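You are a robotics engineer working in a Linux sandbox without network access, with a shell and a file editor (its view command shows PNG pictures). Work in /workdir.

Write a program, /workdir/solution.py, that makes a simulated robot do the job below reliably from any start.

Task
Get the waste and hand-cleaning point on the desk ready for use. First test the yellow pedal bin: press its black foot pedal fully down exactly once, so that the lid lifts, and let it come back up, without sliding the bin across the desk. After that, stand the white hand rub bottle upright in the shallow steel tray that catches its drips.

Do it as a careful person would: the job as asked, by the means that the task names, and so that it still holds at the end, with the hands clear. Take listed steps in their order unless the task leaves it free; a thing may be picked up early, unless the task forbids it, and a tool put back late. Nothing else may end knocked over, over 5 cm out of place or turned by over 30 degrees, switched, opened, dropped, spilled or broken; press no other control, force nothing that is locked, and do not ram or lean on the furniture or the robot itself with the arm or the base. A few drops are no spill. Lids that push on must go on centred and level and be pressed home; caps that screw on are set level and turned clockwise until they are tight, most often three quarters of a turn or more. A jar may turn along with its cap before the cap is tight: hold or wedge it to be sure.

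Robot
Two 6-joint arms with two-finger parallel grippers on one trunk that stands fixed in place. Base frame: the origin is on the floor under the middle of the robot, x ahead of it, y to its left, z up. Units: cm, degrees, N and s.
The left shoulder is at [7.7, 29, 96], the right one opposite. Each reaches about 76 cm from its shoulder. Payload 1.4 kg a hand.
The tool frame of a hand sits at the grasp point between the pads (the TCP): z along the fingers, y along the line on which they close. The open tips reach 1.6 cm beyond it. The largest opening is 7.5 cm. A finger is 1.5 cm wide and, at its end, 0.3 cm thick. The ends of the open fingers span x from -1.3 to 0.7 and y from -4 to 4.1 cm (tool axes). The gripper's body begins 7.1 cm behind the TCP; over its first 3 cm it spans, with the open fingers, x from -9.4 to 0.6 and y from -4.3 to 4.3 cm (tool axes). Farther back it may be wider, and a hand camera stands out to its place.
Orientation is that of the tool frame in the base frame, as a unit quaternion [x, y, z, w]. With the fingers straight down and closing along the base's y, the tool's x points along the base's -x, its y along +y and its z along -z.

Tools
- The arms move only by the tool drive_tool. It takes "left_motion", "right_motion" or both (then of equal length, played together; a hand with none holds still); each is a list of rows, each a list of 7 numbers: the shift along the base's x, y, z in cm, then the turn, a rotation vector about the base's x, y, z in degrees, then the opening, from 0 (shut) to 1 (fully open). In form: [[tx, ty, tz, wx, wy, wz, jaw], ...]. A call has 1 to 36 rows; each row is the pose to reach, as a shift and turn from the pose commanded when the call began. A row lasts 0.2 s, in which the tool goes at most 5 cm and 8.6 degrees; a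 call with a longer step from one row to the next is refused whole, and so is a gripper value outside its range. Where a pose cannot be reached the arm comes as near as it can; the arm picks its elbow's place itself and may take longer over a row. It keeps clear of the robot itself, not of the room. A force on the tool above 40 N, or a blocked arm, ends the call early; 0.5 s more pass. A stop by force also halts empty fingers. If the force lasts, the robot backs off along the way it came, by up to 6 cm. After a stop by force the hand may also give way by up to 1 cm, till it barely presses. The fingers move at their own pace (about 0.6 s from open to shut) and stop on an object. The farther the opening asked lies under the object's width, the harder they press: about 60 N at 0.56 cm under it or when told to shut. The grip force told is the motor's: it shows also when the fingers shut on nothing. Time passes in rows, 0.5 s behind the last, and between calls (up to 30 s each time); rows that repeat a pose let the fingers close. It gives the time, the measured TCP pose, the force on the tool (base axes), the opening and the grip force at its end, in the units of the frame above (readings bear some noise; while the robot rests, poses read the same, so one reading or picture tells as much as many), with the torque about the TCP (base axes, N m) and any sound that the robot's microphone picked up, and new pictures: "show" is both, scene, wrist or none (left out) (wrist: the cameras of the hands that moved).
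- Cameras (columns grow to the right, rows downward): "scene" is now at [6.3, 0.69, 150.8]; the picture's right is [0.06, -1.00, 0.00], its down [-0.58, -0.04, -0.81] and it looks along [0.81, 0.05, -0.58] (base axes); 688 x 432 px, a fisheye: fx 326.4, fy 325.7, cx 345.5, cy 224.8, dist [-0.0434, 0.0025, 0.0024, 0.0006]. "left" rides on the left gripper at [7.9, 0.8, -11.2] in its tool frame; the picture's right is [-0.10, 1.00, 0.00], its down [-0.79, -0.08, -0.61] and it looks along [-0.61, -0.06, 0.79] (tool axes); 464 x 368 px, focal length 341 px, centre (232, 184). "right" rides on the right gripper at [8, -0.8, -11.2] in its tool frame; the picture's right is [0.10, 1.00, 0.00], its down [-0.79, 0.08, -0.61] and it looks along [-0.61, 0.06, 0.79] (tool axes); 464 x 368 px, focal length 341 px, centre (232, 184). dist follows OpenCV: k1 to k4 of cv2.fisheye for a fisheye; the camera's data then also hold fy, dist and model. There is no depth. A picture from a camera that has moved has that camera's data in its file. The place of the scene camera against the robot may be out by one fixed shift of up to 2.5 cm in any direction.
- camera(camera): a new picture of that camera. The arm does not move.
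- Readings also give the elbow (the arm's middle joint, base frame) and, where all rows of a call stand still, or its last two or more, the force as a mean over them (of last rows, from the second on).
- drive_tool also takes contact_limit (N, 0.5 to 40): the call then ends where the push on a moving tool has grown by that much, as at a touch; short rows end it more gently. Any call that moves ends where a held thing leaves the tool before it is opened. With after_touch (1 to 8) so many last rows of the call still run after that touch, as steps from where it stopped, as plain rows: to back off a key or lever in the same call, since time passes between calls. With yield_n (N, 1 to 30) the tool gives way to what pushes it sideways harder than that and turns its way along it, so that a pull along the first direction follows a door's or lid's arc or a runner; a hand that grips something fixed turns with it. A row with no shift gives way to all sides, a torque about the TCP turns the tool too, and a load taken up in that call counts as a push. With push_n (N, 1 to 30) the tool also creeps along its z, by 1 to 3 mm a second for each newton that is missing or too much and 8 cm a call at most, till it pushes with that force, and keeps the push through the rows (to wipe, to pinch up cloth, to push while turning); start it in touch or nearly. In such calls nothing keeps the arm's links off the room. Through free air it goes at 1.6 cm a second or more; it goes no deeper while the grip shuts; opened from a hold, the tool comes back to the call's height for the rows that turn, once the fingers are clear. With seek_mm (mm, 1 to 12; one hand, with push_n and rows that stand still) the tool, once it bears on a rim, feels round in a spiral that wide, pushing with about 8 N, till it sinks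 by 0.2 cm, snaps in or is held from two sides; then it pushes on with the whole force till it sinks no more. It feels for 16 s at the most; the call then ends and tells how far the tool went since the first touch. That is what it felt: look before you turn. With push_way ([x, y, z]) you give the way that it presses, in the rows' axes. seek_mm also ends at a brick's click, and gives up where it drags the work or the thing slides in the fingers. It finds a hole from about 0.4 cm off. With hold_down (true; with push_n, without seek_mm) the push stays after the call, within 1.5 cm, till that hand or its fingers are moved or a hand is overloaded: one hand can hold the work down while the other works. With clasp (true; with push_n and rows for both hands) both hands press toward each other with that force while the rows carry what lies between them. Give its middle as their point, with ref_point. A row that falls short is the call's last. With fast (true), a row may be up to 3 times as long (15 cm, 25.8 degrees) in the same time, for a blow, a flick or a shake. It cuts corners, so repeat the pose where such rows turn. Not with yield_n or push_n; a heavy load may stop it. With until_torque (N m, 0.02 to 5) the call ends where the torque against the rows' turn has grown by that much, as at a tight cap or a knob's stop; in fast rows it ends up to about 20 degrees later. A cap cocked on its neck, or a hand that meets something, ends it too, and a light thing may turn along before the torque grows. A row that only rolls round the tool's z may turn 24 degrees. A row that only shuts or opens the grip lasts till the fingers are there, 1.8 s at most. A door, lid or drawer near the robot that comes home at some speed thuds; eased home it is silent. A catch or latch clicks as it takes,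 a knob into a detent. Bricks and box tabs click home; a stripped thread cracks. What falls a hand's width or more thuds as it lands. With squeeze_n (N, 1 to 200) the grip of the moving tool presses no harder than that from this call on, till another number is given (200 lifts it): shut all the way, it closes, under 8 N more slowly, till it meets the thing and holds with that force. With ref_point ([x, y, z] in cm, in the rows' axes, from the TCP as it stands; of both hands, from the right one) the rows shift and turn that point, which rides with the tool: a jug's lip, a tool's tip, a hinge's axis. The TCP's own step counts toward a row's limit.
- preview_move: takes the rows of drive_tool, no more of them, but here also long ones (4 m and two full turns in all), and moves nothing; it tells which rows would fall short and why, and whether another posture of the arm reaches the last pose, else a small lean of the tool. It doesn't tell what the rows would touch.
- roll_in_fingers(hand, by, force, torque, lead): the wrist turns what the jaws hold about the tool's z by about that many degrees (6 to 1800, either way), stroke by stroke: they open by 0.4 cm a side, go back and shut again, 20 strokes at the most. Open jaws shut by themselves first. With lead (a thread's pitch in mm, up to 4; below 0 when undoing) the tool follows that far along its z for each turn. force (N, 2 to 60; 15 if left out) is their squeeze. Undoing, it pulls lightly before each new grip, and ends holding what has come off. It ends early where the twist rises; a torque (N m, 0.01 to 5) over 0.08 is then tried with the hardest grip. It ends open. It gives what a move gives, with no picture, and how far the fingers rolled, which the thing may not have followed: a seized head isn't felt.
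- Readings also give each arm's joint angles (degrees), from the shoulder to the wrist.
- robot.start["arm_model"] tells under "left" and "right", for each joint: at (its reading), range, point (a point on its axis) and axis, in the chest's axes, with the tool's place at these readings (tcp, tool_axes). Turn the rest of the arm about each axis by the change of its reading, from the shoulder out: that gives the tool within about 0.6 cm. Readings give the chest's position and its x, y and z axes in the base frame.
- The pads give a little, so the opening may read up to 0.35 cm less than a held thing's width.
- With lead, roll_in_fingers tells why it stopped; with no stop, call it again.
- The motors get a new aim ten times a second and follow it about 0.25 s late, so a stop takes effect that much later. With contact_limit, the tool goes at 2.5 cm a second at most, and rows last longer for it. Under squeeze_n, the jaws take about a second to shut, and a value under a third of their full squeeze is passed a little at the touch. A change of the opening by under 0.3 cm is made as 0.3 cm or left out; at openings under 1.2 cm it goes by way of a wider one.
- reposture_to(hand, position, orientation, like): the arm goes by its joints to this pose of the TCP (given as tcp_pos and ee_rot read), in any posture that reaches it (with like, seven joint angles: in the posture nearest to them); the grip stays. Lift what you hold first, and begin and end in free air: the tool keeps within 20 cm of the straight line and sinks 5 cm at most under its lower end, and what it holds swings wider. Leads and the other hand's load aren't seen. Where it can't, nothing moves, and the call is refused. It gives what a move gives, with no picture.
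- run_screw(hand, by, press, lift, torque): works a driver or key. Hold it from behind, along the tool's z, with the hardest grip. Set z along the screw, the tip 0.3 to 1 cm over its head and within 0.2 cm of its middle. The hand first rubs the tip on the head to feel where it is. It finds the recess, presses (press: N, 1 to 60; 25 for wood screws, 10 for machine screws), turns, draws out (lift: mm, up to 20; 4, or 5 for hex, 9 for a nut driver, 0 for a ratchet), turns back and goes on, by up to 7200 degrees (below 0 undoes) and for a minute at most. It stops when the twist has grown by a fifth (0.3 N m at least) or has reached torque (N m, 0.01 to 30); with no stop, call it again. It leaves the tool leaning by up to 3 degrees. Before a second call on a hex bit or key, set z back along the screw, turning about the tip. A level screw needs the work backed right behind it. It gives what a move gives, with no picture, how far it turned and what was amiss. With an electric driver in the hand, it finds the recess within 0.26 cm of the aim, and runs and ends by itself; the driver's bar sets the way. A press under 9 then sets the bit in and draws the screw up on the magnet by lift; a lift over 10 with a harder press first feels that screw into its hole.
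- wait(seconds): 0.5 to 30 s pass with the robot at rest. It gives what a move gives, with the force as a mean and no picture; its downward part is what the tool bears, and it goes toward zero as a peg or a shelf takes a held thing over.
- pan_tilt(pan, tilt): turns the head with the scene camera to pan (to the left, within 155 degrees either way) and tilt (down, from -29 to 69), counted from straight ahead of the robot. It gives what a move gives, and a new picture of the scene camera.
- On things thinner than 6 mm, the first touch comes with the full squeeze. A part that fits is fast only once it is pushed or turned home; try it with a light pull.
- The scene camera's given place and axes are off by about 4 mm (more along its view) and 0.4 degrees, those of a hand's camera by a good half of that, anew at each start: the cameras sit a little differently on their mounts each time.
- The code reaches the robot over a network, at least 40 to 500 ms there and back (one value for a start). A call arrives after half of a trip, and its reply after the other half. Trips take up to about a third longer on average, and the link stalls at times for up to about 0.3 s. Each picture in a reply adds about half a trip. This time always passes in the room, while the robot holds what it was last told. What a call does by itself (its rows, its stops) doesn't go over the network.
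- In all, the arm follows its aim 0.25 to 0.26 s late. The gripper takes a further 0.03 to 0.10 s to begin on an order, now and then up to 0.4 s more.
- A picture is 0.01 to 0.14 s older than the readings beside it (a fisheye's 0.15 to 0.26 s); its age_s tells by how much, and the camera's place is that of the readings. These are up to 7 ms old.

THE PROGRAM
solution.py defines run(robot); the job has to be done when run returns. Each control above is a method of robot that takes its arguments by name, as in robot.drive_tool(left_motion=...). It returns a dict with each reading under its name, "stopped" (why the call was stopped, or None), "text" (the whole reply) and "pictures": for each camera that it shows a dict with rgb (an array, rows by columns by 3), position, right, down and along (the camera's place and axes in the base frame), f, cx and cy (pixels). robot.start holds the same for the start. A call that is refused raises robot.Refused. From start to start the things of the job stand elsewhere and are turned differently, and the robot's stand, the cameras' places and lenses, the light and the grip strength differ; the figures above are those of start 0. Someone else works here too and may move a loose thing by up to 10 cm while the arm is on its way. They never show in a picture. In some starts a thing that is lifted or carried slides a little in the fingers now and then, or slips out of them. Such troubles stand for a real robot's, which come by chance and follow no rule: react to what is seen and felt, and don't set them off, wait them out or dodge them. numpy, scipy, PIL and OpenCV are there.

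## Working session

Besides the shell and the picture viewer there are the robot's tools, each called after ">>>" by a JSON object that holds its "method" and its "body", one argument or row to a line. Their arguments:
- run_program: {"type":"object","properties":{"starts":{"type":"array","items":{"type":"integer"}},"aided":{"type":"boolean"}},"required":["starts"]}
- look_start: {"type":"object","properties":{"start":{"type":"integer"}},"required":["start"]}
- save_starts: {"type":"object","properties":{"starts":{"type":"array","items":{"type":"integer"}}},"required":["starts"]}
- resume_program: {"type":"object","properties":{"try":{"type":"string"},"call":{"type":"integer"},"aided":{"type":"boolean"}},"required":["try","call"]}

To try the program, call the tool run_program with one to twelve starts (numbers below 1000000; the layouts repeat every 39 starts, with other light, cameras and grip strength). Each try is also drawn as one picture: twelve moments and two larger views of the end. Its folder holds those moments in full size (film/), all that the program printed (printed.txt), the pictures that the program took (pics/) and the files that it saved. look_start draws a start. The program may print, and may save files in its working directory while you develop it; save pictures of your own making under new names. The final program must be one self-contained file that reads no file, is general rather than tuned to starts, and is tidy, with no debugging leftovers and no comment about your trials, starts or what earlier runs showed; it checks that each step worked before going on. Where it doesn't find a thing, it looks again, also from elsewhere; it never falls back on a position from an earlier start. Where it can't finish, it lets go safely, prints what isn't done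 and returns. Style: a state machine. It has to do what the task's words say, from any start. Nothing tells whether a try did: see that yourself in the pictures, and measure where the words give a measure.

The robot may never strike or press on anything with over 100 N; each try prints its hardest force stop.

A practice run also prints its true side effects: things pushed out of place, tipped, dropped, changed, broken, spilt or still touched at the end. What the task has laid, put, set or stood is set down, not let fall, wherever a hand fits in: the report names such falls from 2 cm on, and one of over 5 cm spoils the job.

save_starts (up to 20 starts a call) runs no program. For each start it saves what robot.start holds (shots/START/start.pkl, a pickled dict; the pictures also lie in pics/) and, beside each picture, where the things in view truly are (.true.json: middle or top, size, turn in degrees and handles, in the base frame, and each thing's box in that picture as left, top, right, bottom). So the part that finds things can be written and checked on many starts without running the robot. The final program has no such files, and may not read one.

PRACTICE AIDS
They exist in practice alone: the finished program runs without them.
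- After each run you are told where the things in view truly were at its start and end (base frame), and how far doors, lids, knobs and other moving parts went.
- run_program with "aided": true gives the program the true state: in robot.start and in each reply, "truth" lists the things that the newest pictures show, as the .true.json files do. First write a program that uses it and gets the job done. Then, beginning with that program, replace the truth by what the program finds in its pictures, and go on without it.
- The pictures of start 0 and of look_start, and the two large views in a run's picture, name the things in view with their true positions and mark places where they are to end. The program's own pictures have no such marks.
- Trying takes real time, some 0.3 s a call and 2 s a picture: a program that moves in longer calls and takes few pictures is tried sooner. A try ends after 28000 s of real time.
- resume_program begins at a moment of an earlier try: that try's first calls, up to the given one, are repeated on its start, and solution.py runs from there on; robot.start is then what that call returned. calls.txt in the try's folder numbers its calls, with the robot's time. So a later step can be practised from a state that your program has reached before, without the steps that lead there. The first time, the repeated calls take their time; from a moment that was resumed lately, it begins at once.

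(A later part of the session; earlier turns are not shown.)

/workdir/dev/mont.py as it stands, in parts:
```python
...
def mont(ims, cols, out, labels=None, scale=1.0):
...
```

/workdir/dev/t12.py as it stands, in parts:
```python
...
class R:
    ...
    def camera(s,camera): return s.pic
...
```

>>> {"method": "run_program", "body": {
  "starts": [1167,1168,1169,1170,1171,1172,1173,1174,1175,1176,1177,1178]
}}

```text
start 1167: the program ran to its end; ended at 132 s after 81 calls; force stops 0; side effects: none; picture: runs/040_start1167/film.png
truly, at the start (base frame, cm): soiled waste bin pedal middle [58.0, -9.0, 78.9], turned to -0.0 degrees (shut 0.0, open 6.0); hand rub bottle middle [52.7, 15.1, 84.5], turned 174.0 degrees
truly, at the end (base frame, cm): soiled waste bin pedal middle [58.0, -9.0, 78.9], turned to -0.0 degrees (shut 0.0, open 6.0); hand rub bottle middle [69.1, 13.8, 84.9], turned 169.0 degrees
truly, parts that move: soiled waste bin pedal turns from 0 (shut) to 6 (open) degrees: -0 at the start, -0 to 6.5 on the way, -0 at the end; soiled waste bin lid turns from 0 (shut) to 94 (open) degrees: -0 at the start, -0 to 23.8 on the way, -0 at the end; desk phone zero key slides from 0 (shut) to 2 (open) mm: -0 at the start, -0 to -0 on the way, -0 at the end; desk phone nine key slides from 0 (shut) to 2 (open) mm: -0 at the start, -0 to -0 on the way, -0 at the end

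start 1168: the program ran to its end; ended at 148 s after 81 calls; force stops 0; side effects: none; picture: runs/040_start1168/film.png
truly, at the start (base frame, cm): soiled waste bin pedal middle [70.2, -24.9, 78.9], turned to -0.0 degrees (shut 0.0, open 6.0); hand rub bottle middle [53.8, -3.0, 84.5], turned 79.0 degrees; instrument tray top [69.2, -0.4, 75.3], turned 88.0 degrees; instrument tray middle [69.2, -0.4, 75.9], turned 88.0 degrees
truly, at the end (base frame, cm): soiled waste bin pedal middle [70.2, -24.9, 78.9], turned to -0.0 degrees (shut 0.0, open 6.0); hand rub bottle middle [68.9, 0.0, 84.9], turned 77.0 degrees; instrument tray top [69.2, -0.4, 75.3], turned 88.0 degrees
truly, parts that move: soiled waste bin pedal turns from 0 (shut) to 6 (open) degrees: -0 at the start, -0 to 6.5 on the way, -0 at the end; soiled waste bin lid turns from 0 (shut) to 94 (open) degrees: -0 at the start, -0 to 11.9 on the way, -0 at the end

start 1169: the program ran to its end; ended at 114 s after 77 calls; force stops 0; side effects: none; picture: runs/040_start1169/film.png
truly, at the start (base frame, cm): soiled waste bin pedal middle [50.7, -24.2, 78.9], turned to -0.0 degrees (shut 0.0, open 6.0); hand rub bottle middle [59.5, -5.7, 84.5], turned -38.0 degrees; instrument tray middle [53.4, 20.0, 75.9], turned -108.0 degrees
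truly, at the end (base frame, cm): soiled waste bin pedal middle [50.7, -24.2, 78.9], turned to -0.0 degrees (shut 0.0, open 6.0); hand rub bottle middle [53.4, 20.1, 84.9], turned -15.0 degrees
truly, parts that move: soiled waste bin pedal turns from 0 (shut) to 6 (open) degrees: -0 at the start, -0 to 6.5 on the way, -0 at the end; soiled waste bin lid turns from 0 (shut) to 94 (open) degrees: -0 at the start, -0 to 37.3 on the way, -0 at the end

start 1170: the program ran to its end; ended at 142 s after 83 calls; force stops 0; side effects: none; picture: runs/040_start1170/film.png
truly, at the start (base frame, cm): soiled waste bin pedal middle [73.6, -9.7, 78.9], turned to -0.0 degrees (shut 0.0, open 6.0); hand rub bottle middle [66.0, 3.1, 84.5], turned 83.0 degrees; instrument tray top [69.9, 28.9, 75.3], turned 12.0 degrees
truly, at the end (base frame, cm): soiled waste bin pedal middle [73.6, -9.7, 78.9], turned to -0.0 degrees (shut 0.0, open 6.0); hand rub bottle middle [69.8, 28.8, 84.9], turned 105.0 degrees
truly, parts that move: soiled waste bin pedal turns from 0 (shut) to 6 (open) degrees: -0 at the start, -0 to 6.5 on the way, -0 at the end; soiled waste bin lid turns from 0 (shut) to 94 (open) degrees: -0 at the start, -0 to 30.2 on the way, -0 at the end; desk phone nine key slides from 0 (shut) to 2 (open) mm: -0 at the start, -0 to -0 on the way, -0 at the end

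start 1171: the program ran to its end; ended at 148 s after 78 calls; force stops 0; side effects: none; picture: runs/040_start1171/film.png
truly, at the start (base frame, cm): soiled waste bin pedal middle [63.7, -17.8, 78.9], turned to -0.0 degrees (shut 0.0, open 6.0); hand rub bottle middle [59.2, 4.9, 84.5], turned 99.0 degrees; instrument tray top [53.6, 19.1, 75.3], turned 174.0 degrees; instrument tray middle [53.6, 19.1, 75.9], turned 174.0 degrees
truly, at the end (base frame, cm): soiled waste bin pedal middle [63.7, -17.8, 78.9], turned to -0.0 degrees (shut 0.0, open 6.0); hand rub bottle middle [53.8, 18.9, 84.9], turned 113.0 degrees
truly, parts that move: soiled waste bin pedal turns from 0 (shut) to 6 (open) degrees: -0 at the start, -0 to 6.5 on the way, -0 at the end; soiled waste bin lid turns from 0 (shut) to 94 (open) degrees: -0 at the start, -0 to 21.9 on the way, -0 at the end; desk phone nine key slides from 0 (shut) to 2 (open) mm: -0 at the start, -0 to -0 on the way, -0 at the end

start 1172: the program ran to its end; ended at 130 s after 77 calls; force stops 0; side effects: none; picture: runs/040_start1172/film.png
truly, at the start (base frame, cm): soiled waste bin pedal middle [70.4, -14.6, 78.9], turned to -0.0 degrees (shut 0.0, open 6.0); hand rub bottle middle [60.9, -3.3, 84.5], turned 56.0 degrees; instrument tray top [61.8, 14.2, 75.3], turned 143.0 degrees; instrument tray middle [61.8, 14.2, 75.9], turned 143.0 degrees
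truly, at the end (base frame, cm): soiled waste bin pedal middle [70.4, -14.6, 78.9], turned to -0.0 degrees (shut 0.0, open 6.0); hand rub bottle middle [61.9, 14.9, 84.9], turned 68.0 degrees; instrument tray top [61.8, 14.2, 75.3], turned 143.0 degrees
truly, parts that move: soiled waste bin pedal turns from 0 (shut) to 6 (open) degrees: -0 at the start, -0 to 6.5 on the way, -0 at the end; soiled waste bin lid turns from 0 (shut) to 94 (open) degrees: -0 at the start, -0 to 6.3 on the way, -0 at the end

start 1173: the program ran to its end; ended at 255 s after 162 calls; force stops 0; side effects: none; picture: runs/040_start1173/film.png
truly, at the start (base frame, cm): soiled waste bin pedal middle [53.9, -22.7, 78.9], turned to -0.0 degrees (shut 0.0, open 6.0); hand rub bottle middle [61.6, 1.7, 84.5], turned -110.0 degrees; instrument tray top [63.9, 15.4, 75.3], turned 1.0 degrees; instrument tray middle [63.9, 15.4, 75.9], turned 1.0 degrees
truly, at the end (base frame, cm): soiled waste bin pedal middle [53.9, -22.7, 78.9], turned to -0.0 degrees (shut 0.0, open 6.0); hand rub bottle middle [64.1, 15.1, 84.9], turned -94.0 degrees; instrument tray top [63.9, 15.4, 75.3], turned 1.0 degrees
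truly, parts that move: soiled waste bin pedal turns from 0 (shut) to 6 (open) degrees: -0 at the start, -0 to 6.5 on the way, -0 at the end; soiled waste bin lid turns from 0 (shut) to 94 (open) degrees: -0 at the start, -0 to 28.3 on the way, -0 at the end; desk phone zero key slides from 0 (shut) to 2 (open) mm: -0 at the start, -0 to -0 on the way, -0 at the end; desk phone nine key slides from 0 (shut) to 2 (open) mm: -0 at the start, -0 to -0 on the way, -0 at the end
LIFT_BOTTLE: the left arm stopped: stopped in row 5 (left hand): the held thing left the tool; the commanded pose is now the measured one
CARRY_BOTTLE: the left arm stopped: stopped in row 4 (left hand): the held thing left the tool; the commanded pose is now the measured one
LIFT_BOTTLE: the left arm stopped: stopped in row 4 (left hand): the held thing left the tool; the commanded pose is now the measured one

start 1174: the program ran to its end; ended at 127 s after 77 calls; force stops 0; side effects: none; picture: runs/040_start1174/film.png
truly, at the start (base frame, cm): soiled waste bin pedal middle [64.2, -8.0, 78.9], turned to -0.0 degrees (shut 0.0, open 6.0); hand rub bottle middle [59.4, 9.3, 84.5], turned 77.0 degrees; instrument tray top [69.1, 25.5, 75.3], turned -161.0 degrees; instrument tray middle [69.1, 25.5, 75.9], turned -161.0 degrees
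truly, at the end (base frame, cm): soiled waste bin pedal middle [64.2, -8.0, 78.9], turned to -0.0 degrees (shut 0.0, open 6.0); hand rub bottle middle [70.0, 25.7, 84.9], turned 85.0 degrees; instrument tray top [69.1, 25.5, 75.3], turned -161.0 degrees
truly, parts that move: soiled waste bin pedal turns from 0 (shut) to 6 (open) degrees: -0 at the start, -0 to 6.5 on the way, -0 at the end; soiled waste bin lid turns from 0 (shut) to 94 (open) degrees: -0 at the start, -0 to 31.5 on the way, -0 at the end; desk phone nine key slides from 0 (shut) to 2 (open) mm: -0 at the start, -0 to -0 on the way, -0 at the end

start 1175: the program ran to its end; ended at 126 s after 80 calls; force stops 0; side effects: none; picture: runs/040_start1175/film.png
truly, at the start (base frame, cm): soiled waste bin pedal middle [37.3, -68.5, 78.9], turned to -0.0 degrees (shut 0.0, open 6.0); hand rub bottle middle [38.7, -54.7, 84.5], turned -48.0 degrees; instrument tray top [61.2, -42.4, 75.3], turned -137.0 degrees; soiled waste bin middle [47.5, -79.6, 92.2], turned -137.0 degrees; treatment plan sheet middle [15.1, -91.7, 75.0], its own corners [[-3.0, -90.8, 75.0], [8.3, -108.5, 75.1], [33.3, -92.5, 75.1], [22.0, -74.8, 75.0]], 100% lying open; soiled waste bin lid middle [47.4, -79.5, 111.3], turned to -0.0 degrees (shut 0.0, open 94.0)
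truly, at the end (base frame, cm): soiled waste bin pedal middle [37.3, -68.5, 78.9], turned to -0.0 degrees (shut 0.0, open 6.0); hand rub bottle middle [61.3, -42.9, 84.9], turned -21.0 degrees; instrument tray top [61.2, -42.4, 75.3], turned -137.0 degrees
truly, parts that move: soiled waste bin pedal turns from 0 (shut) to 6 (open) degrees: -0 at the start, -0 to 6.5 on the way, -0 at the end; soiled waste bin lid turns from 0 (shut) to 94 (open) degrees: -0 at the start, -0 to 25.5 on the way, -0 at the end; desk phone zero key slides from 0 (shut) to 2 (open) mm: -0 at the start, -0 to -0 on the way, -0 at the end; desk phone nine key slides from 0 (shut) to 2 (open) mm: -0 at the start, -0 to -0 on the way, -0 at the end

start 1176: the program ran to its end; ended at 120 s after 76 calls; force stops 0; side effects: none; picture: runs/040_start1176/film.png
truly, at the start (base frame, cm): soiled waste bin pedal middle [55.8, -11.8, 78.9], turned to -0.0 degrees (shut 0.0, open 6.0); hand rub bottle middle [50.4, 2.4, 84.5], turned -17.0 degrees; instrument tray middle [59.1, 33.7, 75.9], turned -58.0 degrees
truly, at the end (base frame, cm): soiled waste bin pedal middle [55.8, -11.8, 78.9], turned to -0.0 degrees (shut 0.0, open 6.0); hand rub bottle middle [58.7, 33.1, 84.9], turned 20.0 degrees
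truly, parts that move: soiled waste bin pedal turns from 0 (shut) to 6 (open) degrees: -0 at the start, -0 to 6.5 on the way, -0 at the end; soiled waste bin lid turns from 0 (shut) to 94 (open) degrees: -0 at the start, -0 to 20.4 on the way, -0 at the end; desk phone zero key slides from 0 (shut) to 2 (open) mm: -0 at the start, -0 to -0 on the way, -0 at the end; desk phone nine key slides from 0 (shut) to 2 (open) mm: -0 at the start, -0 to -0 on the way, -0 at the end; cove light switch turns from -9 (shut) to 9 (open) degrees: 9 at the start, 9 to 9 on the way, 9 at the end; wall spot switch turns from -9 (shut) to 9 (open) degrees: 9 at the start, 9 to 9 on the way, 9 at the end

start 1177: the program ran to its end; ended at 169 s after 104 calls; force stops 0; side effects: none; picture: runs/040_start1177/film.png
truly, at the start (base frame, cm): soiled waste bin pedal middle [63.1, -9.9, 78.9], turned to -0.0 degrees (shut 0.0, open 6.0); hand rub bottle middle [52.8, 7.6, 84.5], turned 85.0 degrees; instrument tray top [61.8, 32.1, 75.3], turned -121.0 degrees; instrument tray middle [61.8, 32.1, 75.9], turned -121.0 degrees
truly, at the end (base frame, cm): soiled waste bin pedal middle [63.1, -9.9, 78.9], turned to -0.0 degrees (shut 0.0, open 6.0); hand rub bottle middle [61.7, 31.9, 84.9], turned 118.0 degrees
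truly, parts that move: soiled waste bin pedal turns from 0 (shut) to 6 (open) degrees: -0 at the start, -0 to 6.5 on the way, -0 at the end; soiled waste bin lid turns from 0 (shut) to 94 (open) degrees: -0 at the start, -0 to 41.8 on the way, -0 at the end; wall spot switch turns from -9 (shut) to 9 (open) degrees: 9 at the start, 9 to 9 on the way, 9 at the end
LIFT_BOTTLE: the left arm stopped: stopped in row 4 (left hand): the held thing left the tool; the commanded pose is now the measured one

start 1178: the program ran to its end; ended at 198 s after 122 calls; force stops 0; side effects: none; picture: runs/040_start1178/film.png
truly, at the start (base frame, cm): soiled waste bin pedal middle [60.3, 36.6, 78.9], turned to -0.0 degrees (shut 0.0, open 6.0); hand rub bottle middle [37.9, 38.6, 84.5], turned 79.0 degrees; instrument tray middle [44.5, 60.1, 75.9], turned -81.0 degrees
truly, at the end (base frame, cm): soiled waste bin pedal middle [60.3, 36.6, 78.9], turned to -0.0 degrees (shut 0.0, open 6.0); hand rub bottle middle [44.5, 60.0, 84.9], turned 92.0 degrees
truly, parts that move: soiled waste bin pedal turns from 0 (shut) to 6 (open) degrees: -0 at the start, -0 to 6.5 on the way, -0 at the end; soiled waste bin lid turns from 0 (shut) to 94 (open) degrees: -0 at the start, -0 to 31 on the way, -0 at the end
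LIFT_BOTTLE: the left arm stopped: stopped in row 8 (left hand): the held thing left the tool; the commanded pose is now the measured one
LIFT_BOTTLE: the left arm stopped: stopped in row 5 (left hand): the held thing left the tool; the commanded pose is now the measured one
```

```bash
cd /workdir; ls runs/040_start1172/pics | tr '\n' ' ' | cut -c1-1500; echo; sed -n 1,45p runs/040_start1172/calls.txt | cut -c1-110; cat dev/mont.py
```

```text
000_left.json 000_left.png 000_right.json 000_right.png 000_scene.json 000_scene.png 001_scene.json 001_scene.png 005_scene.json 005_scene.png 006_scene.json 006_scene.png 007_scene.json 007_scene.png 008_scene.json 008_scene.png 011_scene.json 011_scene.png 013_right.json 013_right.png 018_right.json 018_right.png 022_right.json 022_right.png 035_scene.json 035_scene.png 037_scene.json 037_scene.png 039_scene.json 039_scene.png 049_scene.json 049_scene.png 050_scene.json 050_scene.png 051_scene.json 051_scene.png 052_scene.json 052_scene.png 053_scene.json 053_scene.png 056_scene.json 056_scene.png 057_left.json 057_left.png 059_left.json 059_left.png 061_left.json 061_left.png 065_scene.json 065_scene.png 067_left.json 067_left.png 072_left.json 072_left.png 074_left.json 074_left.png 075_scene.json 075_scene.png 081_scene.json 081_scene.png 087_scene.json 087_scene.png 088_scene.json 088_scene.png 089_scene.json 089_scene.png 090_scene.json 090_scene.png 091_scene.json 091_scene.png 

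1 1.3 s pan_tilt
2 5.7 s drive_tool
3 8.3 s drive_tool
4 9.8 s pan_tilt
5 10.9 s camera
6 11.2 s camera
7 11.8 s camera
8 21.2 s drive_tool
9 21.4 s camera
10 24.4 s drive_tool
11 24.6 s camera
12 26.9 s drive_tool
13 28.0 s drive_tool
14 29.1 s drive_tool
15 29.2 s camera
16 31.4 s drive_tool
17 32.4 s drive_tool
18 32.6 s camera
19 34.6 s drive_tool
20 36.6 s drive_tool
21 38.7 s drive_tool
22 40.4 s drive_tool
23 42.0 s drive_tool
24 43.7 s drive_tool
25 45.4 s drive_tool
26 46.8 s drive_tool
27 48.3 s drive_tool
28 49.8 s drive_tool
29 50.0 s camera
30 51.5 s drive_tool
31 51.7 s camera
32 53.1 s drive_tool
33 53.3 s camera
34 56.1 s drive_tool
35 58.9 s drive_tool
36 61.8 s drive_tool
37 68.5 s drive_tool
38 70.3 s drive_tool
39 75.5 s drive_tool
40 75.6 s camera
41 76.8 s camera
42 77.1 s camera
43 77.3 s camera
44 78.1 s camera
45 88.4 s drive_tool
import sys, cv2, numpy as np
def mont(ims, cols, out, labels=None, scale=1.0):
    ims=[cv2.resize(i,None,fx=scale,fy=scale,interpolation=cv2.INTER_AREA if scale<1 else cv2.INTER_CUBIC) if scale!=1 else i.copy() for i in ims]
    h=max(i.shape[0] for i in ims); w=max(i.shape[1] for i in ims)
    rows=(len(ims)+cols-1)//cols
    M=np.zeros((rows*h,cols*w,3),np.uint8)
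    for k,i in enumerate(ims):
        if labels: cv2.putText(i,str(labels[k]),(4,16),cv2.FONT_HERSHEY_SIMPLEX,0.5,(0,0,255),2)
        M[k//cols*h:k//cols*h+i.shape[0],k%cols*w:k%cols*w+i.shape[1]]=i
    cv2.imwrite(out,M)
if __name__=='__main__':
    out=sys.argv[1]; cols=int(sys.argv[2]); sc=float(sys.argv[3]); fs=sys.argv[4:]
    mont([cv2.imread(f) for f in fs],cols,out,[f.replace('pics/','').replace('runs/','').replace('.png','') for f in fs],sc)
```

```bash
cd /workdir/dev && cat > t36.py <<'E'
# montage: last picture of the press (left half) and the last picture of the try
import sys,glob,cv2,re,numpy as np
from mont import mont
ims,labs=[],[]
for run in sorted(glob.glob('/workdir/runs/'+sys.argv[1])):
    fs=sorted(glob.glob(run+'/pics/*.png')); fs=[f for f in fs if '/000_' not in f]
    num=lambda f:int(f.split('/')[-1][:3])
    k=next(i for i,f in enumerate(fs) if 'scene' not in f)
    while 'scene' not in fs[k]: k+=1
    while 'scene' in fs[k+1] and num(fs[k+1])-num(fs[k])<=3: k+=1
    a=cv2.imread(fs[k])[0:330,170:530]; b=cv2.imread([f for f in fs if 'scene' in f][-1])[0:330,170:530]
    ims.append(np.hstack([a,b])); labs.append(run.split('start')[-1])
mont(ims,3,'/workdir/view/z.png',labs,0.62)
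E
python3 t36.py '040_*'
```

```text
(no output)
```

View /workdir/view/z.png

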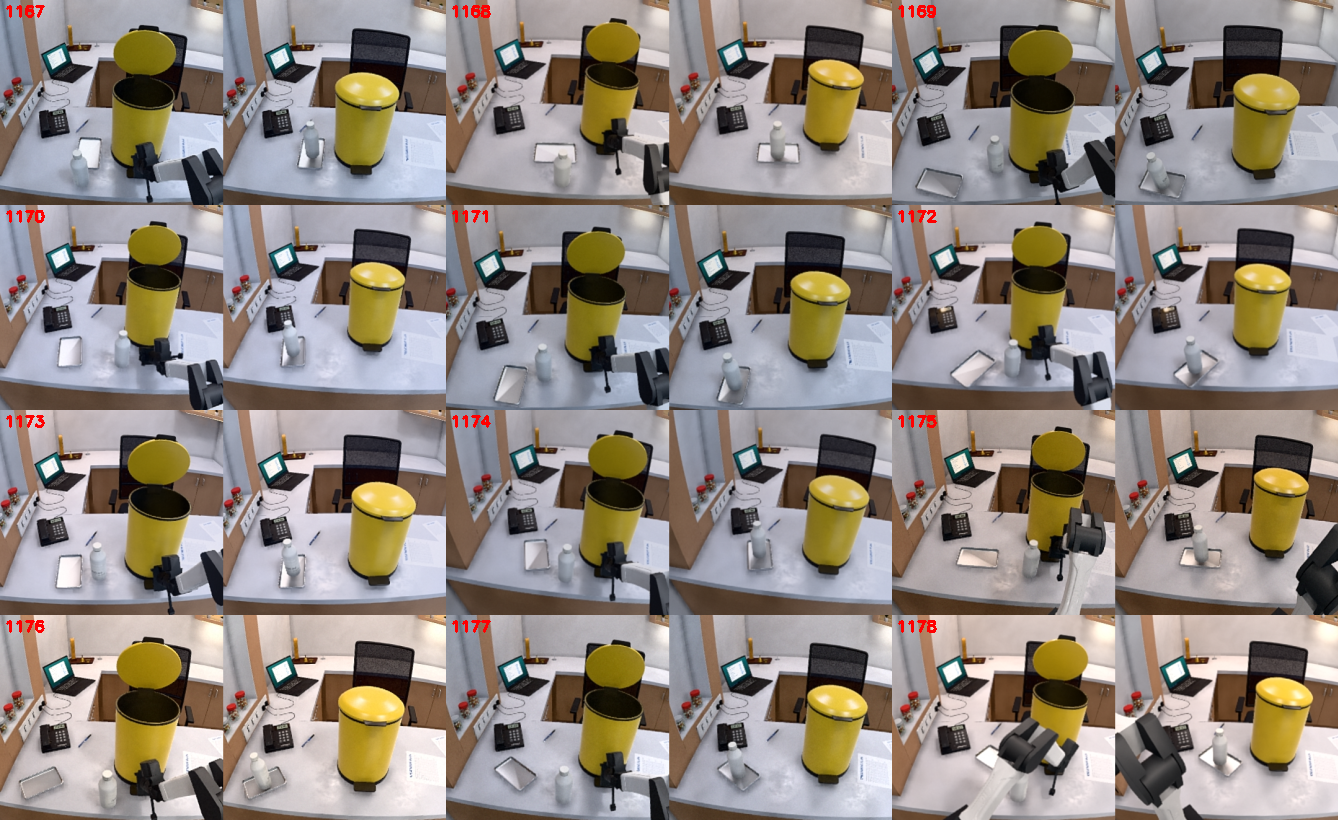

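>>> {"method": "run_program", "body": {
  "starts": [1179,1180,1181,1182,1183,1184,1185,1186,1187,1188,1189,1190]
}}

```text
start 1179: the program ran to its end; ended at 145 s after 74 calls; force stops 0; side effects: none; picture: runs/041_start1179/film.png
truly, at the start (base frame, cm): soiled waste bin pedal middle [59.3, -1.2, 78.9], turned to -0.0 degrees (shut 0.0, open 6.0); hand rub bottle middle [57.4, 17.2, 84.5], turned -5.0 degrees; instrument tray top [53.6, 31.1, 75.3], turned 4.0 degrees; instrument tray middle [53.6, 31.1, 75.9], turned 4.0 degrees
truly, at the end (base frame, cm): soiled waste bin pedal middle [59.3, -1.2, 78.9], turned to -0.0 degrees (shut 0.0, open 6.0); hand rub bottle middle [54.0, 31.3, 84.9], turned 8.0 degrees
truly, parts that move: soiled waste bin pedal turns from 0 (shut) to 6 (open) degrees: -0 at the start, -0 to 6.5 on the way, -0 at the end; soiled waste bin lid turns from 0 (shut) to 94 (open) degrees: -0 at the start, -0 to 36.9 on the way, -0 at the end; desk phone zero key slides from 0 (shut) to 2 (open) mm: -0 at the start, -0 to -0 on the way, -0 at the end; desk phone nine key slides from 0 (shut) to 2 (open) mm: -0 at the start, -0 to -0 on the way, -0 at the end

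start 1180: the program ran to its end; ended at 130 s after 79 calls; force stops 0; side effects: none; picture: runs/041_start1180/film.png
truly, at the start (base frame, cm): soiled waste bin pedal middle [58.8, -14.1, 78.9], turned to -0.0 degrees (shut 0.0, open 6.0); hand rub bottle middle [55.0, -5.0, 84.5], turned 173.0 degrees
truly, at the end (base frame, cm): soiled waste bin pedal middle [58.8, -14.1, 78.9], turned to -0.0 degrees (shut 0.0, open 6.0); hand rub bottle middle [63.2, 24.6, 84.9], turned -157.0 degrees
truly, parts that move: soiled waste bin pedal turns from 0 (shut) to 6 (open) degrees: -0 at the start, -0 to 6.5 on the way, -0 at the end; soiled waste bin lid turns from 0 (shut) to 94 (open) degrees: -0 at the start, -0 to 29.8 on the way, -0 at the end

start 1181: the program ran to its end; ended at 144 s after 78 calls; force stops 0; side effects: none; picture: runs/041_start1181/film.png
truly, at the start (base frame, cm): soiled waste bin pedal middle [68.0, -18.7, 78.9], turned to -0.0 degrees (shut 0.0, open 6.0); hand rub bottle middle [63.7, -8.0, 84.5], turned 3.0 degrees; instrument tray top [64.3, 17.0, 75.3], turned 56.0 degrees; instrument tray middle [64.3, 17.0, 75.9], turned 56.0 degrees
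truly, at the end (base frame, cm): soiled waste bin pedal middle [68.0, -18.7, 78.9], turned to -0.0 degrees (shut 0.0, open 6.0); hand rub bottle middle [64.6, 16.8, 84.9], turned 28.0 degrees
truly, parts that move: soiled waste bin pedal turns from 0 (shut) to 6 (open) degrees: -0 at the start, -0 to 6.5 on the way, -0 at the end; soiled waste bin lid turns from 0 (shut) to 94 (open) degrees: -0 at the start, -0 to 36.5 on the way, -0 at the end

start 1182: the program ran to its end; ended at 348 s after 189 calls; force stops 0; side effects: counter rub tipped; counter rub was dropped, not set down; hand rub bottle was let fall 8 cm into its place; picture: runs/041_start1182/film.png
truly, at the start (base frame, cm): soiled waste bin pedal middle [60.4, -19.7, 78.9], turned to -0.0 degrees (shut 0.0, open 6.0); hand rub bottle middle [65.0, 6.2, 84.5], turned 107.0 degrees
truly, at the end (base frame, cm): soiled waste bin pedal middle [60.4, -19.7, 78.9], turned to -0.0 degrees (shut 0.0, open 6.0); hand rub bottle middle [71.1, 26.6, 78.7], turned 168.0 degrees
truly, parts that move: soiled waste bin pedal turns from 0 (shut) to 6 (open) degrees: -0 at the start, -0 to 6.5 on the way, -0 at the end; soiled waste bin lid turns from 0 (shut) to 94 (open) degrees: -0 at the start, -0 to 19.3 on the way, -0 at the end; desk phone zero key slides from 0 (shut) to 2 (open) mm: -0 at the start, -0 to -0 on the way, -0 at the end; desk phone nine key slides from 0 (shut) to 2 (open) mm: -0 at the start, -0 to -0 on the way, -0 at the end
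CARRY_BOTTLE: the left arm stopped: stopped in row 6 (left hand): the held thing left the tool; the commanded pose is now the measured one
RAISE_FALLEN_BOTTLE: the hand does not see the bottle
RAISE_FALLEN_BOTTLE: the left arm stopped: stopped in row 11 (left hand): the arm was blocked; the commanded pose is now the measured one
WITHDRAW: the left arm stopped: stopped in row 5 (left hand): the arm was blocked; the commanded pose is now the measured one
RAISE_FALLEN_BOTTLE: the left arm does not reach far enough
RAISE_FALLEN_BOTTLE: the hand does not see the bottle
RAISE_FALLEN_BOTTLE: the left arm stopped: stopped in row 11 (left hand): the arm was blocked; the commanded pose is now the measured one
WITHDRAW: the left arm stopped: stopped in row 5 (left hand): the arm was blocked; the commanded pose is now the measured one
RAISE_FALLEN_BOTTLE: the hand does not see the bottle
RAISE_FALLEN_BOTTLE: neither hand has a free way there
RAISE_FALLEN_BOTTLE: neither hand has a free way there
RAISE_FALLEN_BOTTLE: neither hand has a free way there
RAISE_FALLEN_BOTTLE: neither hand has a free way there
Not done: the bottle was not seen standing in the tray.

start 1183: the program ran to its end; ended at 137 s after 77 calls; force stops 0; side effects: none; picture: runs/041_start1183/film.png
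truly, at the start (base frame, cm): soiled waste bin pedal middle [55.4, -24.6, 78.9], turned to -0.0 degrees (shut 0.0, open 6.0); hand rub bottle middle [64.4, -7.0, 84.5], turned 168.0 degrees; instrument tray top [65.8, 13.2, 75.3], turned 122.0 degrees; instrument tray middle [65.8, 13.2, 75.9], turned 122.0 degrees
truly, at the end (base frame, cm): soiled waste bin pedal middle [55.4, -24.6, 78.9], turned to -0.0 degrees (shut 0.0, open 6.0); hand rub bottle middle [65.7, 13.0, 84.9], turned -174.0 degrees
truly, parts that move: soiled waste bin pedal turns from 0 (shut) to 6 (open) degrees: -0 at the start, -0 to 6.5 on the way, -0 at the end; soiled waste bin lid turns from 0 (shut) to 94 (open) degrees: -0 at the start, -0 to 32.5 on the way, -0 at the end

start 1184: the program ran to its end; ended at 134 s after 90 calls; force stops 0; side effects: none; picture: runs/041_start1184/film.png
truly, at the start (base frame, cm): soiled waste bin pedal middle [74.2, -13.1, 78.9], turned to -0.0 degrees (shut 0.0, open 6.0); hand rub bottle middle [64.0, 0.2, 84.5], turned 86.0 degrees; instrument tray top [72.7, 17.7, 75.3], turned 22.0 degrees
truly, at the end (base frame, cm): soiled waste bin pedal middle [74.2, -13.1, 78.9], turned to -0.0 degrees (shut 0.0, open 6.0); hand rub bottle middle [73.9, 18.8, 84.9], turned 103.0 degrees; instrument tray top [72.7, 17.7, 75.3], turned 22.0 degrees
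truly, parts that move: soiled waste bin pedal turns from 0 (shut) to 6 (open) degrees: -0 at the start, -0 to 6.5 on the way, -0 at the end; soiled waste bin lid turns from 0 (shut) to 94 (open) degrees: -0 at the start, -0 to 38.5 on the way, -0 at the end

start 1185: the program ran to its end; ended at 163 s after 96 calls; force stops 0; side effects: none; picture: runs/041_start1185/film.png
truly, at the start (base frame, cm): soiled waste bin pedal middle [63.9, -5.1, 78.9], turned to -0.0 degrees (shut 0.0, open 6.0); hand rub bottle middle [55.8, 6.7, 84.5], turned 49.0 degrees; instrument tray top [61.2, 34.0, 75.3], turned -179.0 degrees; instrument tray middle [61.2, 34.0, 75.9], turned -179.0 degrees
truly, at the end (base frame, cm): soiled waste bin pedal middle [63.9, -5.1, 78.9], turned to -0.0 degrees (shut 0.0, open 6.0); hand rub bottle middle [61.2, 33.1, 84.9], turned 76.0 degrees
truly, parts that move: soiled waste bin pedal turns from 0 (shut) to 6 (open) degrees: -0 at the start, -0 to 6.5 on the way, -0 at the end; soiled waste bin lid turns from 0 (shut) to 94 (open) degrees: -0 at the start, -0 to 27.5 on the way, -0 at the end
CARRY_BOTTLE: the left arm stopped: stopped in row 4 (left hand): the held thing left the tool; the commanded pose is now the measured one

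start 1186: the program ran to its end; ended at 132 s after 79 calls; force stops 0; side effects: none; picture: runs/041_start1186/film.png
truly, at the start (base frame, cm): soiled waste bin pedal middle [60.5, -6.9, 78.9], turned to -0.0 degrees (shut 0.0, open 6.0); hand rub bottle middle [55.3, 8.2, 84.5], turned 145.0 degrees; instrument tray top [62.1, 27.9, 75.3], turned 76.0 degrees; instrument tray middle [62.1, 27.9, 75.9], turned 76.0 degrees
truly, at the end (base frame, cm): soiled waste bin pedal middle [60.5, -6.9, 78.9], turned to -0.0 degrees (shut 0.0, open 6.0); hand rub bottle middle [62.1, 28.1, 84.9], turned 166.0 degrees
truly, parts that move: soiled waste bin pedal turns from 0 (shut) to 6 (open) degrees: -0 at the start, -0 to 6.5 on the way, -0 at the end; soiled waste bin lid turns from 0 (shut) to 94 (open) degrees: -0 at the start, -0 to 8.1 on the way, -0 at the end; desk phone zero key slides from 0 (shut) to 2 (open) mm: -0 at the start, -0 to -0 on the way, -0 at the end; desk phone nine key slides from 0 (shut) to 2 (open) mm: -0 at the start, -0 to -0 on the way, -0 at the end

start 1187: the program ran to its end; ended at 131 s after 77 calls; force stops 0; side effects: none; picture: runs/041_start1187/film.png
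truly, at the start (base frame, cm): soiled waste bin pedal middle [56.3, -13.3, 78.9], turned to -0.0 degrees (shut 0.0, open 6.0); hand rub bottle middle [54.7, 4.4, 84.5], turned 10.0 degrees; instrument tray top [60.4, 17.3, 75.3], turned -8.0 degrees; instrument tray middle [60.4, 17.3, 75.9], turned -8.0 degrees
truly, at the end (base frame, cm): soiled waste bin pedal middle [56.3, -13.3, 78.9], turned to -0.0 degrees (shut 0.0, open 6.0); hand rub bottle middle [60.6, 17.5, 84.9], turned 24.0 degrees
truly, parts that move: soiled waste bin pedal turns from 0 (shut) to 6 (open) degrees: -0 at the start, -0 to 6.5 on the way, -0 at the end; soiled waste bin lid turns from 0 (shut) to 94 (open) degrees: -0 at the start, -0 to 30 on the way, -0 at the end; desk phone nine key slides from 0 (shut) to 2 (open) mm: -0 at the start, -0 to -0 on the way, -0 at the end

start 1188: the program ran to its end; ended at 120 s after 76 calls; force stops 0; side effects: none; picture: runs/041_start1188/film.png
truly, at the start (base frame, cm): soiled waste bin pedal middle [63.3, -9.1, 78.9], turned to -0.0 degrees (shut 0.0, open 6.0); hand rub bottle middle [57.2, 6.0, 84.5], turned -58.0 degrees; instrument tray middle [60.2, 31.2, 75.9], turned 148.0 degrees
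truly, at the end (base frame, cm): soiled waste bin pedal middle [63.3, -9.1, 78.9], turned to -0.0 degrees (shut 0.0, open 6.0); hand rub bottle middle [60.3, 31.1, 84.9], turned -31.0 degrees; instrument tray top [60.2, 31.2, 75.3], turned 148.0 degrees
truly, parts that move: soiled waste bin pedal turns from 0 (shut) to 6 (open) degrees: -0 at the start, -0 to 6.5 on the way, -0 at the end; soiled waste bin lid turns from 0 (shut) to 94 (open) degrees: -0 at the start, -0 to 34 on the way, -0 at the end; desk phone zero key slides from 0 (shut) to 2 (open) mm: -0 at the start, -0 to -0 on the way, -0 at the end; desk phone nine key slides from 0 (shut) to 2 (open) mm: -0 at the start, -0 to -0 on the way, -0 at the end; cove light switch turns from -9 (shut) to 9 (open) degrees: 9 at the start, 9 to 9 on the way, 9 at the end

start 1189: the program ran to its end; ended at 119 s after 78 calls; force stops 0; side effects: none; picture: runs/041_start1189/film.png
truly, at the start (base frame, cm): soiled waste bin pedal middle [51.9, -23.3, 78.9], turned to -0.0 degrees (shut 0.0, open 6.0); hand rub bottle middle [57.0, -4.4, 84.5], turned 48.0 degrees; instrument tray top [61.1, 13.8, 75.3], turned 42.0 degrees; instrument tray middle [61.1, 13.8, 75.9], turned 42.0 degrees
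truly, at the end (base frame, cm): soiled waste bin pedal middle [51.9, -23.3, 78.9], turned to -0.0 degrees (shut 0.0, open 6.0); hand rub bottle middle [61.2, 13.7, 84.9], turned 69.0 degrees
truly, parts that move: soiled waste bin pedal turns from 0 (shut) to 6 (open) degrees: -0 at the start, -0 to 6.5 on the way, -0 at the end; soiled waste bin lid turns from 0 (shut) to 94 (open) degrees: -0 at the start, -0 to 41.1 on the way, -0 at the end; desk phone nine key slides from 0 (shut) to 2 (open) mm: -0 at the start, -0 to -0 on the way, -0 at the end

start 1190: the program ran to its end; ended at 127 s after 79 calls; force stops 0; side effects: none; picture: runs/041_start1190/film.png
truly, at the start (base frame, cm): soiled waste bin pedal middle [66.0, -18.4, 78.9], turned to -0.0 degrees (shut 0.0, open 6.0); hand rub bottle middle [59.3, -2.7, 84.5], turned 137.0 degrees; instrument tray top [68.0, 24.9, 75.3], turned 24.0 degrees
truly, at the end (base frame, cm): soiled waste bin pedal middle [66.0, -18.4, 78.9], turned to -0.0 degrees (shut 0.0, open 6.0); hand rub bottle middle [68.0, 24.9, 84.9], turned 166.0 degrees; instrument tray top [68.0, 24.9, 75.3], turned 24.0 degrees
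truly, parts that move: soiled waste bin pedal turns from 0 (shut) to 6 (open) degrees: -0 at the start, -0 to 6.5 on the way, -0 at the end; soiled waste bin lid turns from 0 (shut) to 94 (open) degrees: -0 at the start, -0 to 16.7 on the way, -0 at the end
```

View /workdir/runs/041_start1182/film.png

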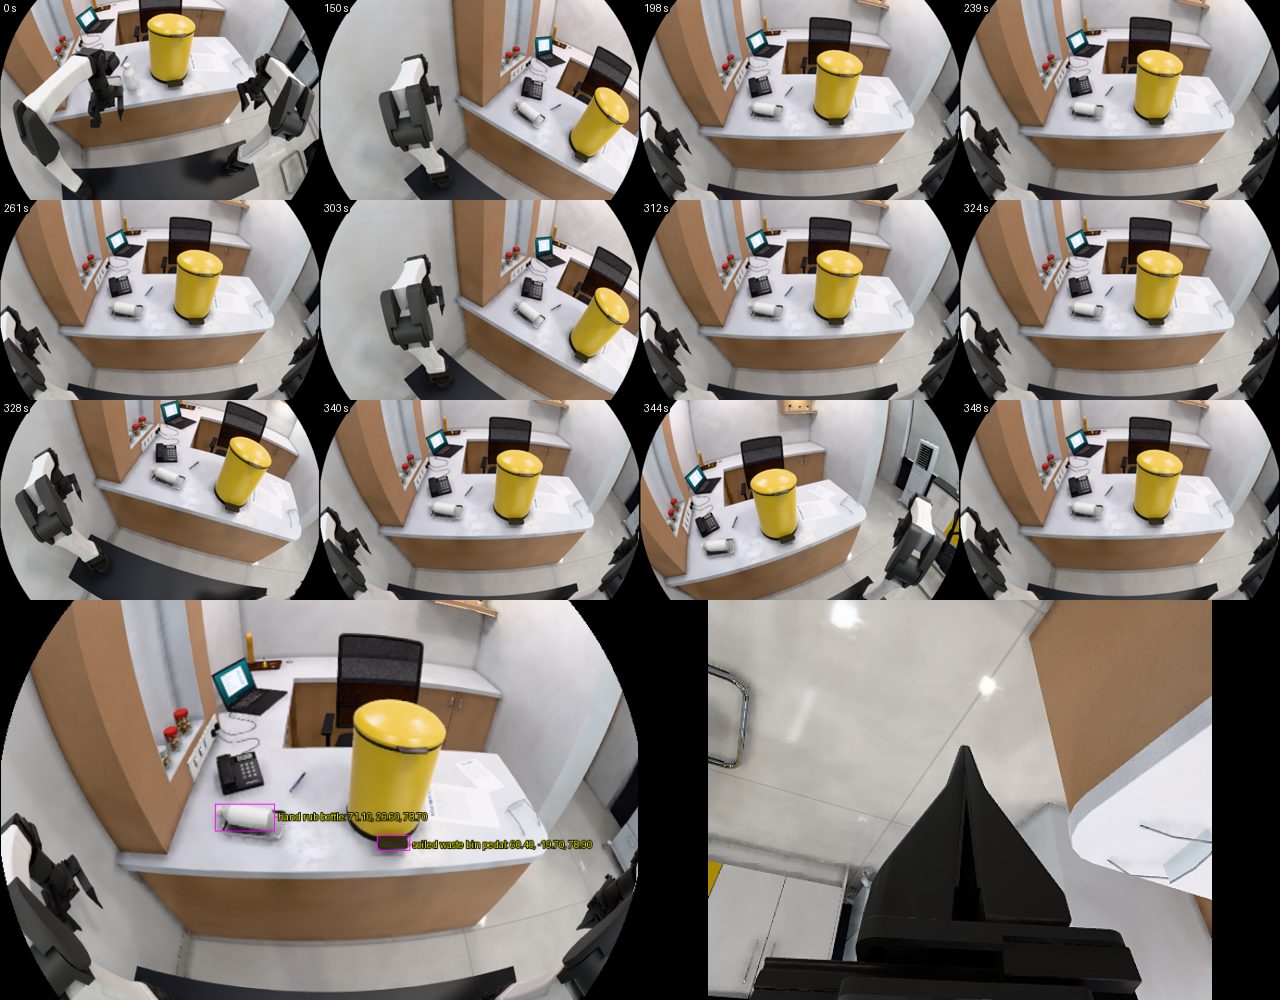

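```bash
cd /workdir && sed -n 55,175p runs/041_start1182/calls.txt | cut -c1-140 | paste - - - - | cut -c1-260; ls runs/041_start1182/pics/*.png | xargs -n1 basename | tr '\n' ' '
```

```text
55 89.3 s camera	56 91.8 s drive_tool	57 91.9 s camera	58 94.8 s drive_tool
59 96.4 s drive_tool	60 97.3 s drive_tool	61 97.4 s camera	62 99.4 s drive_tool
63 101.2 s drive_tool	64 105.5 s drive_tool	65 105.6 s camera	66 106.7 s camera
67 106.8 s camera	68 106.9 s camera	69 108.7 s pan_tilt	70 110.7 s pan_tilt
71 113.0 s pan_tilt	72 114.9 s pan_tilt	73 126.0 s drive_tool	74 126.1 s camera
75 128.4 s drive_tool	76 128.5 s camera	77 130.3 s drive_tool	78 131.3 s drive_tool
79 132.4 s drive_tool	80 133.4 s drive_tool	81 133.4 s camera	82 135.8 s drive_tool
83 137.6 s drive_tool	84 142.5 s drive_tool	85 142.6 s camera	86 143.7 s camera
87 143.8 s camera	88 143.9 s camera	89 145.7 s pan_tilt	90 147.7 s pan_tilt
91 150.0 s pan_tilt	92 151.9 s pan_tilt	93 159.2 s drive_tool	94 160.7 s drive_tool
95 161.7 s drive_tool	96 163.8 s drive_tool	97 163.9 s camera	98 164.9 s camera
99 165.1 s camera	100 165.2 s camera	101 166.9 s pan_tilt	102 168.9 s pan_tilt
103 171.2 s pan_tilt	104 173.1 s pan_tilt	105 184.5 s drive_tool	106 184.6 s camera
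107 186.9 s drive_tool	108 187.0 s camera	109 189.5 s drive_tool	110 191.3 s drive_tool
111 196.3 s drive_tool	112 196.3 s camera	113 197.5 s camera	114 197.6 s camera
115 197.7 s camera	116 199.4 s pan_tilt	117 201.5 s pan_tilt	118 203.8 s pan_tilt
119 205.8 s pan_tilt	120 217.7 s drive_tool	121 217.7 s camera	122 220.0 s drive_tool
123 220.1 s camera	124 222.7 s drive_tool	125 224.4 s drive_tool	126 229.6 s drive_tool
127 229.7 s camera	128 230.8 s camera	129 231.0 s camera	130 231.1 s camera
131 232.9 s pan_tilt	132 234.9 s pan_tilt	133 237.2 s pan_tilt	134 239.2 s pan_tilt
135 247.1 s drive_tool	136 248.6 s drive_tool	137 249.6 s drive_tool	138 251.8 s drive_tool
139 251.8 s camera	140 253.0 s camera	141 253.1 s camera	142 253.2 s camera
143 255.0 s pan_tilt	144 257.1 s pan_tilt	145 259.4 s pan_tilt	146 261.4 s pan_tilt
147 265.9 s pan_tilt	148 277.8 s drive_tool	149 279.1 s pan_tilt	150 281.5 s drive_tool
151 281.5 s camera	152 284.0 s drive_tool	153 284.9 s drive_tool	154 285.0 s camera
155 287.4 s drive_tool	156 289.1 s drive_tool	157 295.1 s drive_tool	158 295.2 s camera
159 296.3 s camera	160 296.5 s camera	161 296.6 s camera	162 298.4 s pan_tilt
163 300.5 s pan_tilt	164 302.8 s pan_tilt	165 304.8 s pan_tilt	166 310.3 s camera
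167 311.5 s camera	168 311.6 s camera	169 311.7 s camera	170 313.5 s pan_tilt
171 315.6 s pan_tilt	172 317.9 s pan_tilt	173 319.9 s pan_tilt	174 324.4 s camera
175 325.6 s camera			
000_left.png 000_right.png 000_scene.png 001_scene.png 005_scene.png 006_scene.png 007_scene.png 008_scene.png 011_scene.png 013_right.png 016_right.png 018_right.png 033_scene.png 035_scene.png 037_scene.png 047_scene.png 048_scene.png 049_scene.png 050_scene.png 051_scene.png 054_scene.png 055_left.png 057_left.png 063_left.png 066_scene.png 068_left.png 073_left.png 078_scene.png 079_scene.png 080_scene.png 081_scene.png 082_scene.png 083_scene.png 084_scene.png 085_scene.png 088_scene.png 090_left.png 096_left.png 101_scene.png 102_scene.png 103_scene.png 104_scene.png 105_scene.png 106_scene.png 107_scene.png 108_scene.png 114_scene.png 115_scene.png 116_scene.png 117_scene.png 118_scene.png 119_scene.png 120_scene.png 121_scene.png 124_scene.png 126_left.png 131_scene.png 132_scene.png 133_scene.png 134_scene.png 135_scene.png 136_scene.png 137_scene.png 138_scene.png 141_scene.png 143_left.png 148_scene.png 149_scene.png 150_scene.png 151_scene.png 152_scene.png 153_scene.png 154_scene.png 155_scene.png 160_scene.png 161_scene.png 162_scene.png 163_scene.png 164_scene.png 165_scene.png 166_scene.png 167_scene.png 168_scene.png 170_scene.png 172_left.png 175_left.png 180_scene.png 181_scene.png 182_scene.png 183_scene.png 184_scene.png 185_scene.png 186_scene.png 187_scene.png 188_scene.png 189_scene.png 190_scene.png 191_scene.png 192_scene.png 193_scene.png 194_scene.png 195_scene.png 196_scene.png 197_scene.png 198_scene.png 199_scene.png 200_scene.png 201_scene.png 202_scene.png 203_scene.png 204_scene.png 205_scene.png 206_scene.png 207_scene.png 208_scene.png 209_scene.png 210_scene.png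 211_scene.png 
```

```bash
cd /workdir && cp solution.py dev/final_040.py && cat > solution.py <<'E'
def run(robot):
    print(robot.start["text"][:900])
    robot.camera(camera="scene")
    robot.camera(camera="left")
E
```

```text
(no output)
```

>>> {"method": "resume_program", "body": {
  "try": "041_start1182",
  "call": 93
}}

```text
start 1182: the program ran to its end; ended at 159 s after 2 calls; force stops 0; side effects: counter rub tipped; counter rub was dropped, not set down; hand rub bottle was let fall 8 cm into its place; picture: runs/042_start1182/film.png
truly, at the start (base frame, cm): soiled waste bin pedal middle [60.4, -19.7, 78.9], turned to -0.0 degrees (shut 0.0, open 6.0); hand rub bottle middle [65.0, 6.2, 84.5], turned 107.0 degrees
truly, at the end (base frame, cm): soiled waste bin pedal middle [60.4, -19.7, 78.9], turned to -0.0 degrees (shut 0.0, open 6.0); hand rub bottle middle [71.1, 26.6, 78.7], turned 168.0 degrees; sweet jar middle [84.4, 57.4, 93.6], turned -89.0 degrees
truly, parts that move: soiled waste bin pedal turns from 0 (shut) to 6 (open) degrees: -0 at the start, -0 to 6.5 on the way, -0 at the end; soiled waste bin lid turns from 0 (shut) to 94 (open) degrees: -0 at the start, -0 to 19.3 on the way, -0 at the end
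t: 159.2
left_tcp_pos: [39.66, 58.94, 102.56]
left_ee_rot: [0.686, -0.679, 0.178, -0.19]
left_ft_force: [0.9, 0.5, 0.4]
left_ft_torque: [-0.09, 0.02, -0.06]
left_gripper_width: 7.49
left_finger_force: 0.0
left_joint angles: [-52.6, 27.4, 0.0, 66.1, 66.1, 67.1, 42.1]
left_elbow: [14.58, 41.21, 119.4]
right_tcp_pos: [17.39, -53.13, 101.58]
right_ee_rot: [0.53, 0.841, -0.058, 0.092]
right_ft_force: [0.1, 0.5, -0.6]
right_ft_torque: [0.02, -0.02, -0.01]
right_gripper_width: 0.0
right_finger_force: 38.4
right_joint angles: [-63.8, -4.5, 0.0, 99.9, 72.1, 90.1, 0.6]
right_elbow: [5.99, -29.91, 122.29]
left joints allow a turn about the tool's z of: [170.0, -70.0]
the left forearm leant on something, up to 31 N
chest position: [-0.0, 0.0, 95.99]
chest axes: [[1.0, 0.0, 0.0], [0.0, 1.0, 0.0], [0.0, 0.0, 1.0]]
head pan, tilt: [1.0, 45.1]
stops so far: 1
stopped in row 11 (left hand): the arm was b
```

```bash
cd /workdir && cp dev/final_040.py solution.py; ls runs/042_start1182/pics | tail -5; python3 dev/mont.py view/z.png 2 1.0 $(ls runs/042_start1182/pics/*.png | tail -2)
```

```text
115_scene.json
115_scene.png
116_left.json
116_left.png
```

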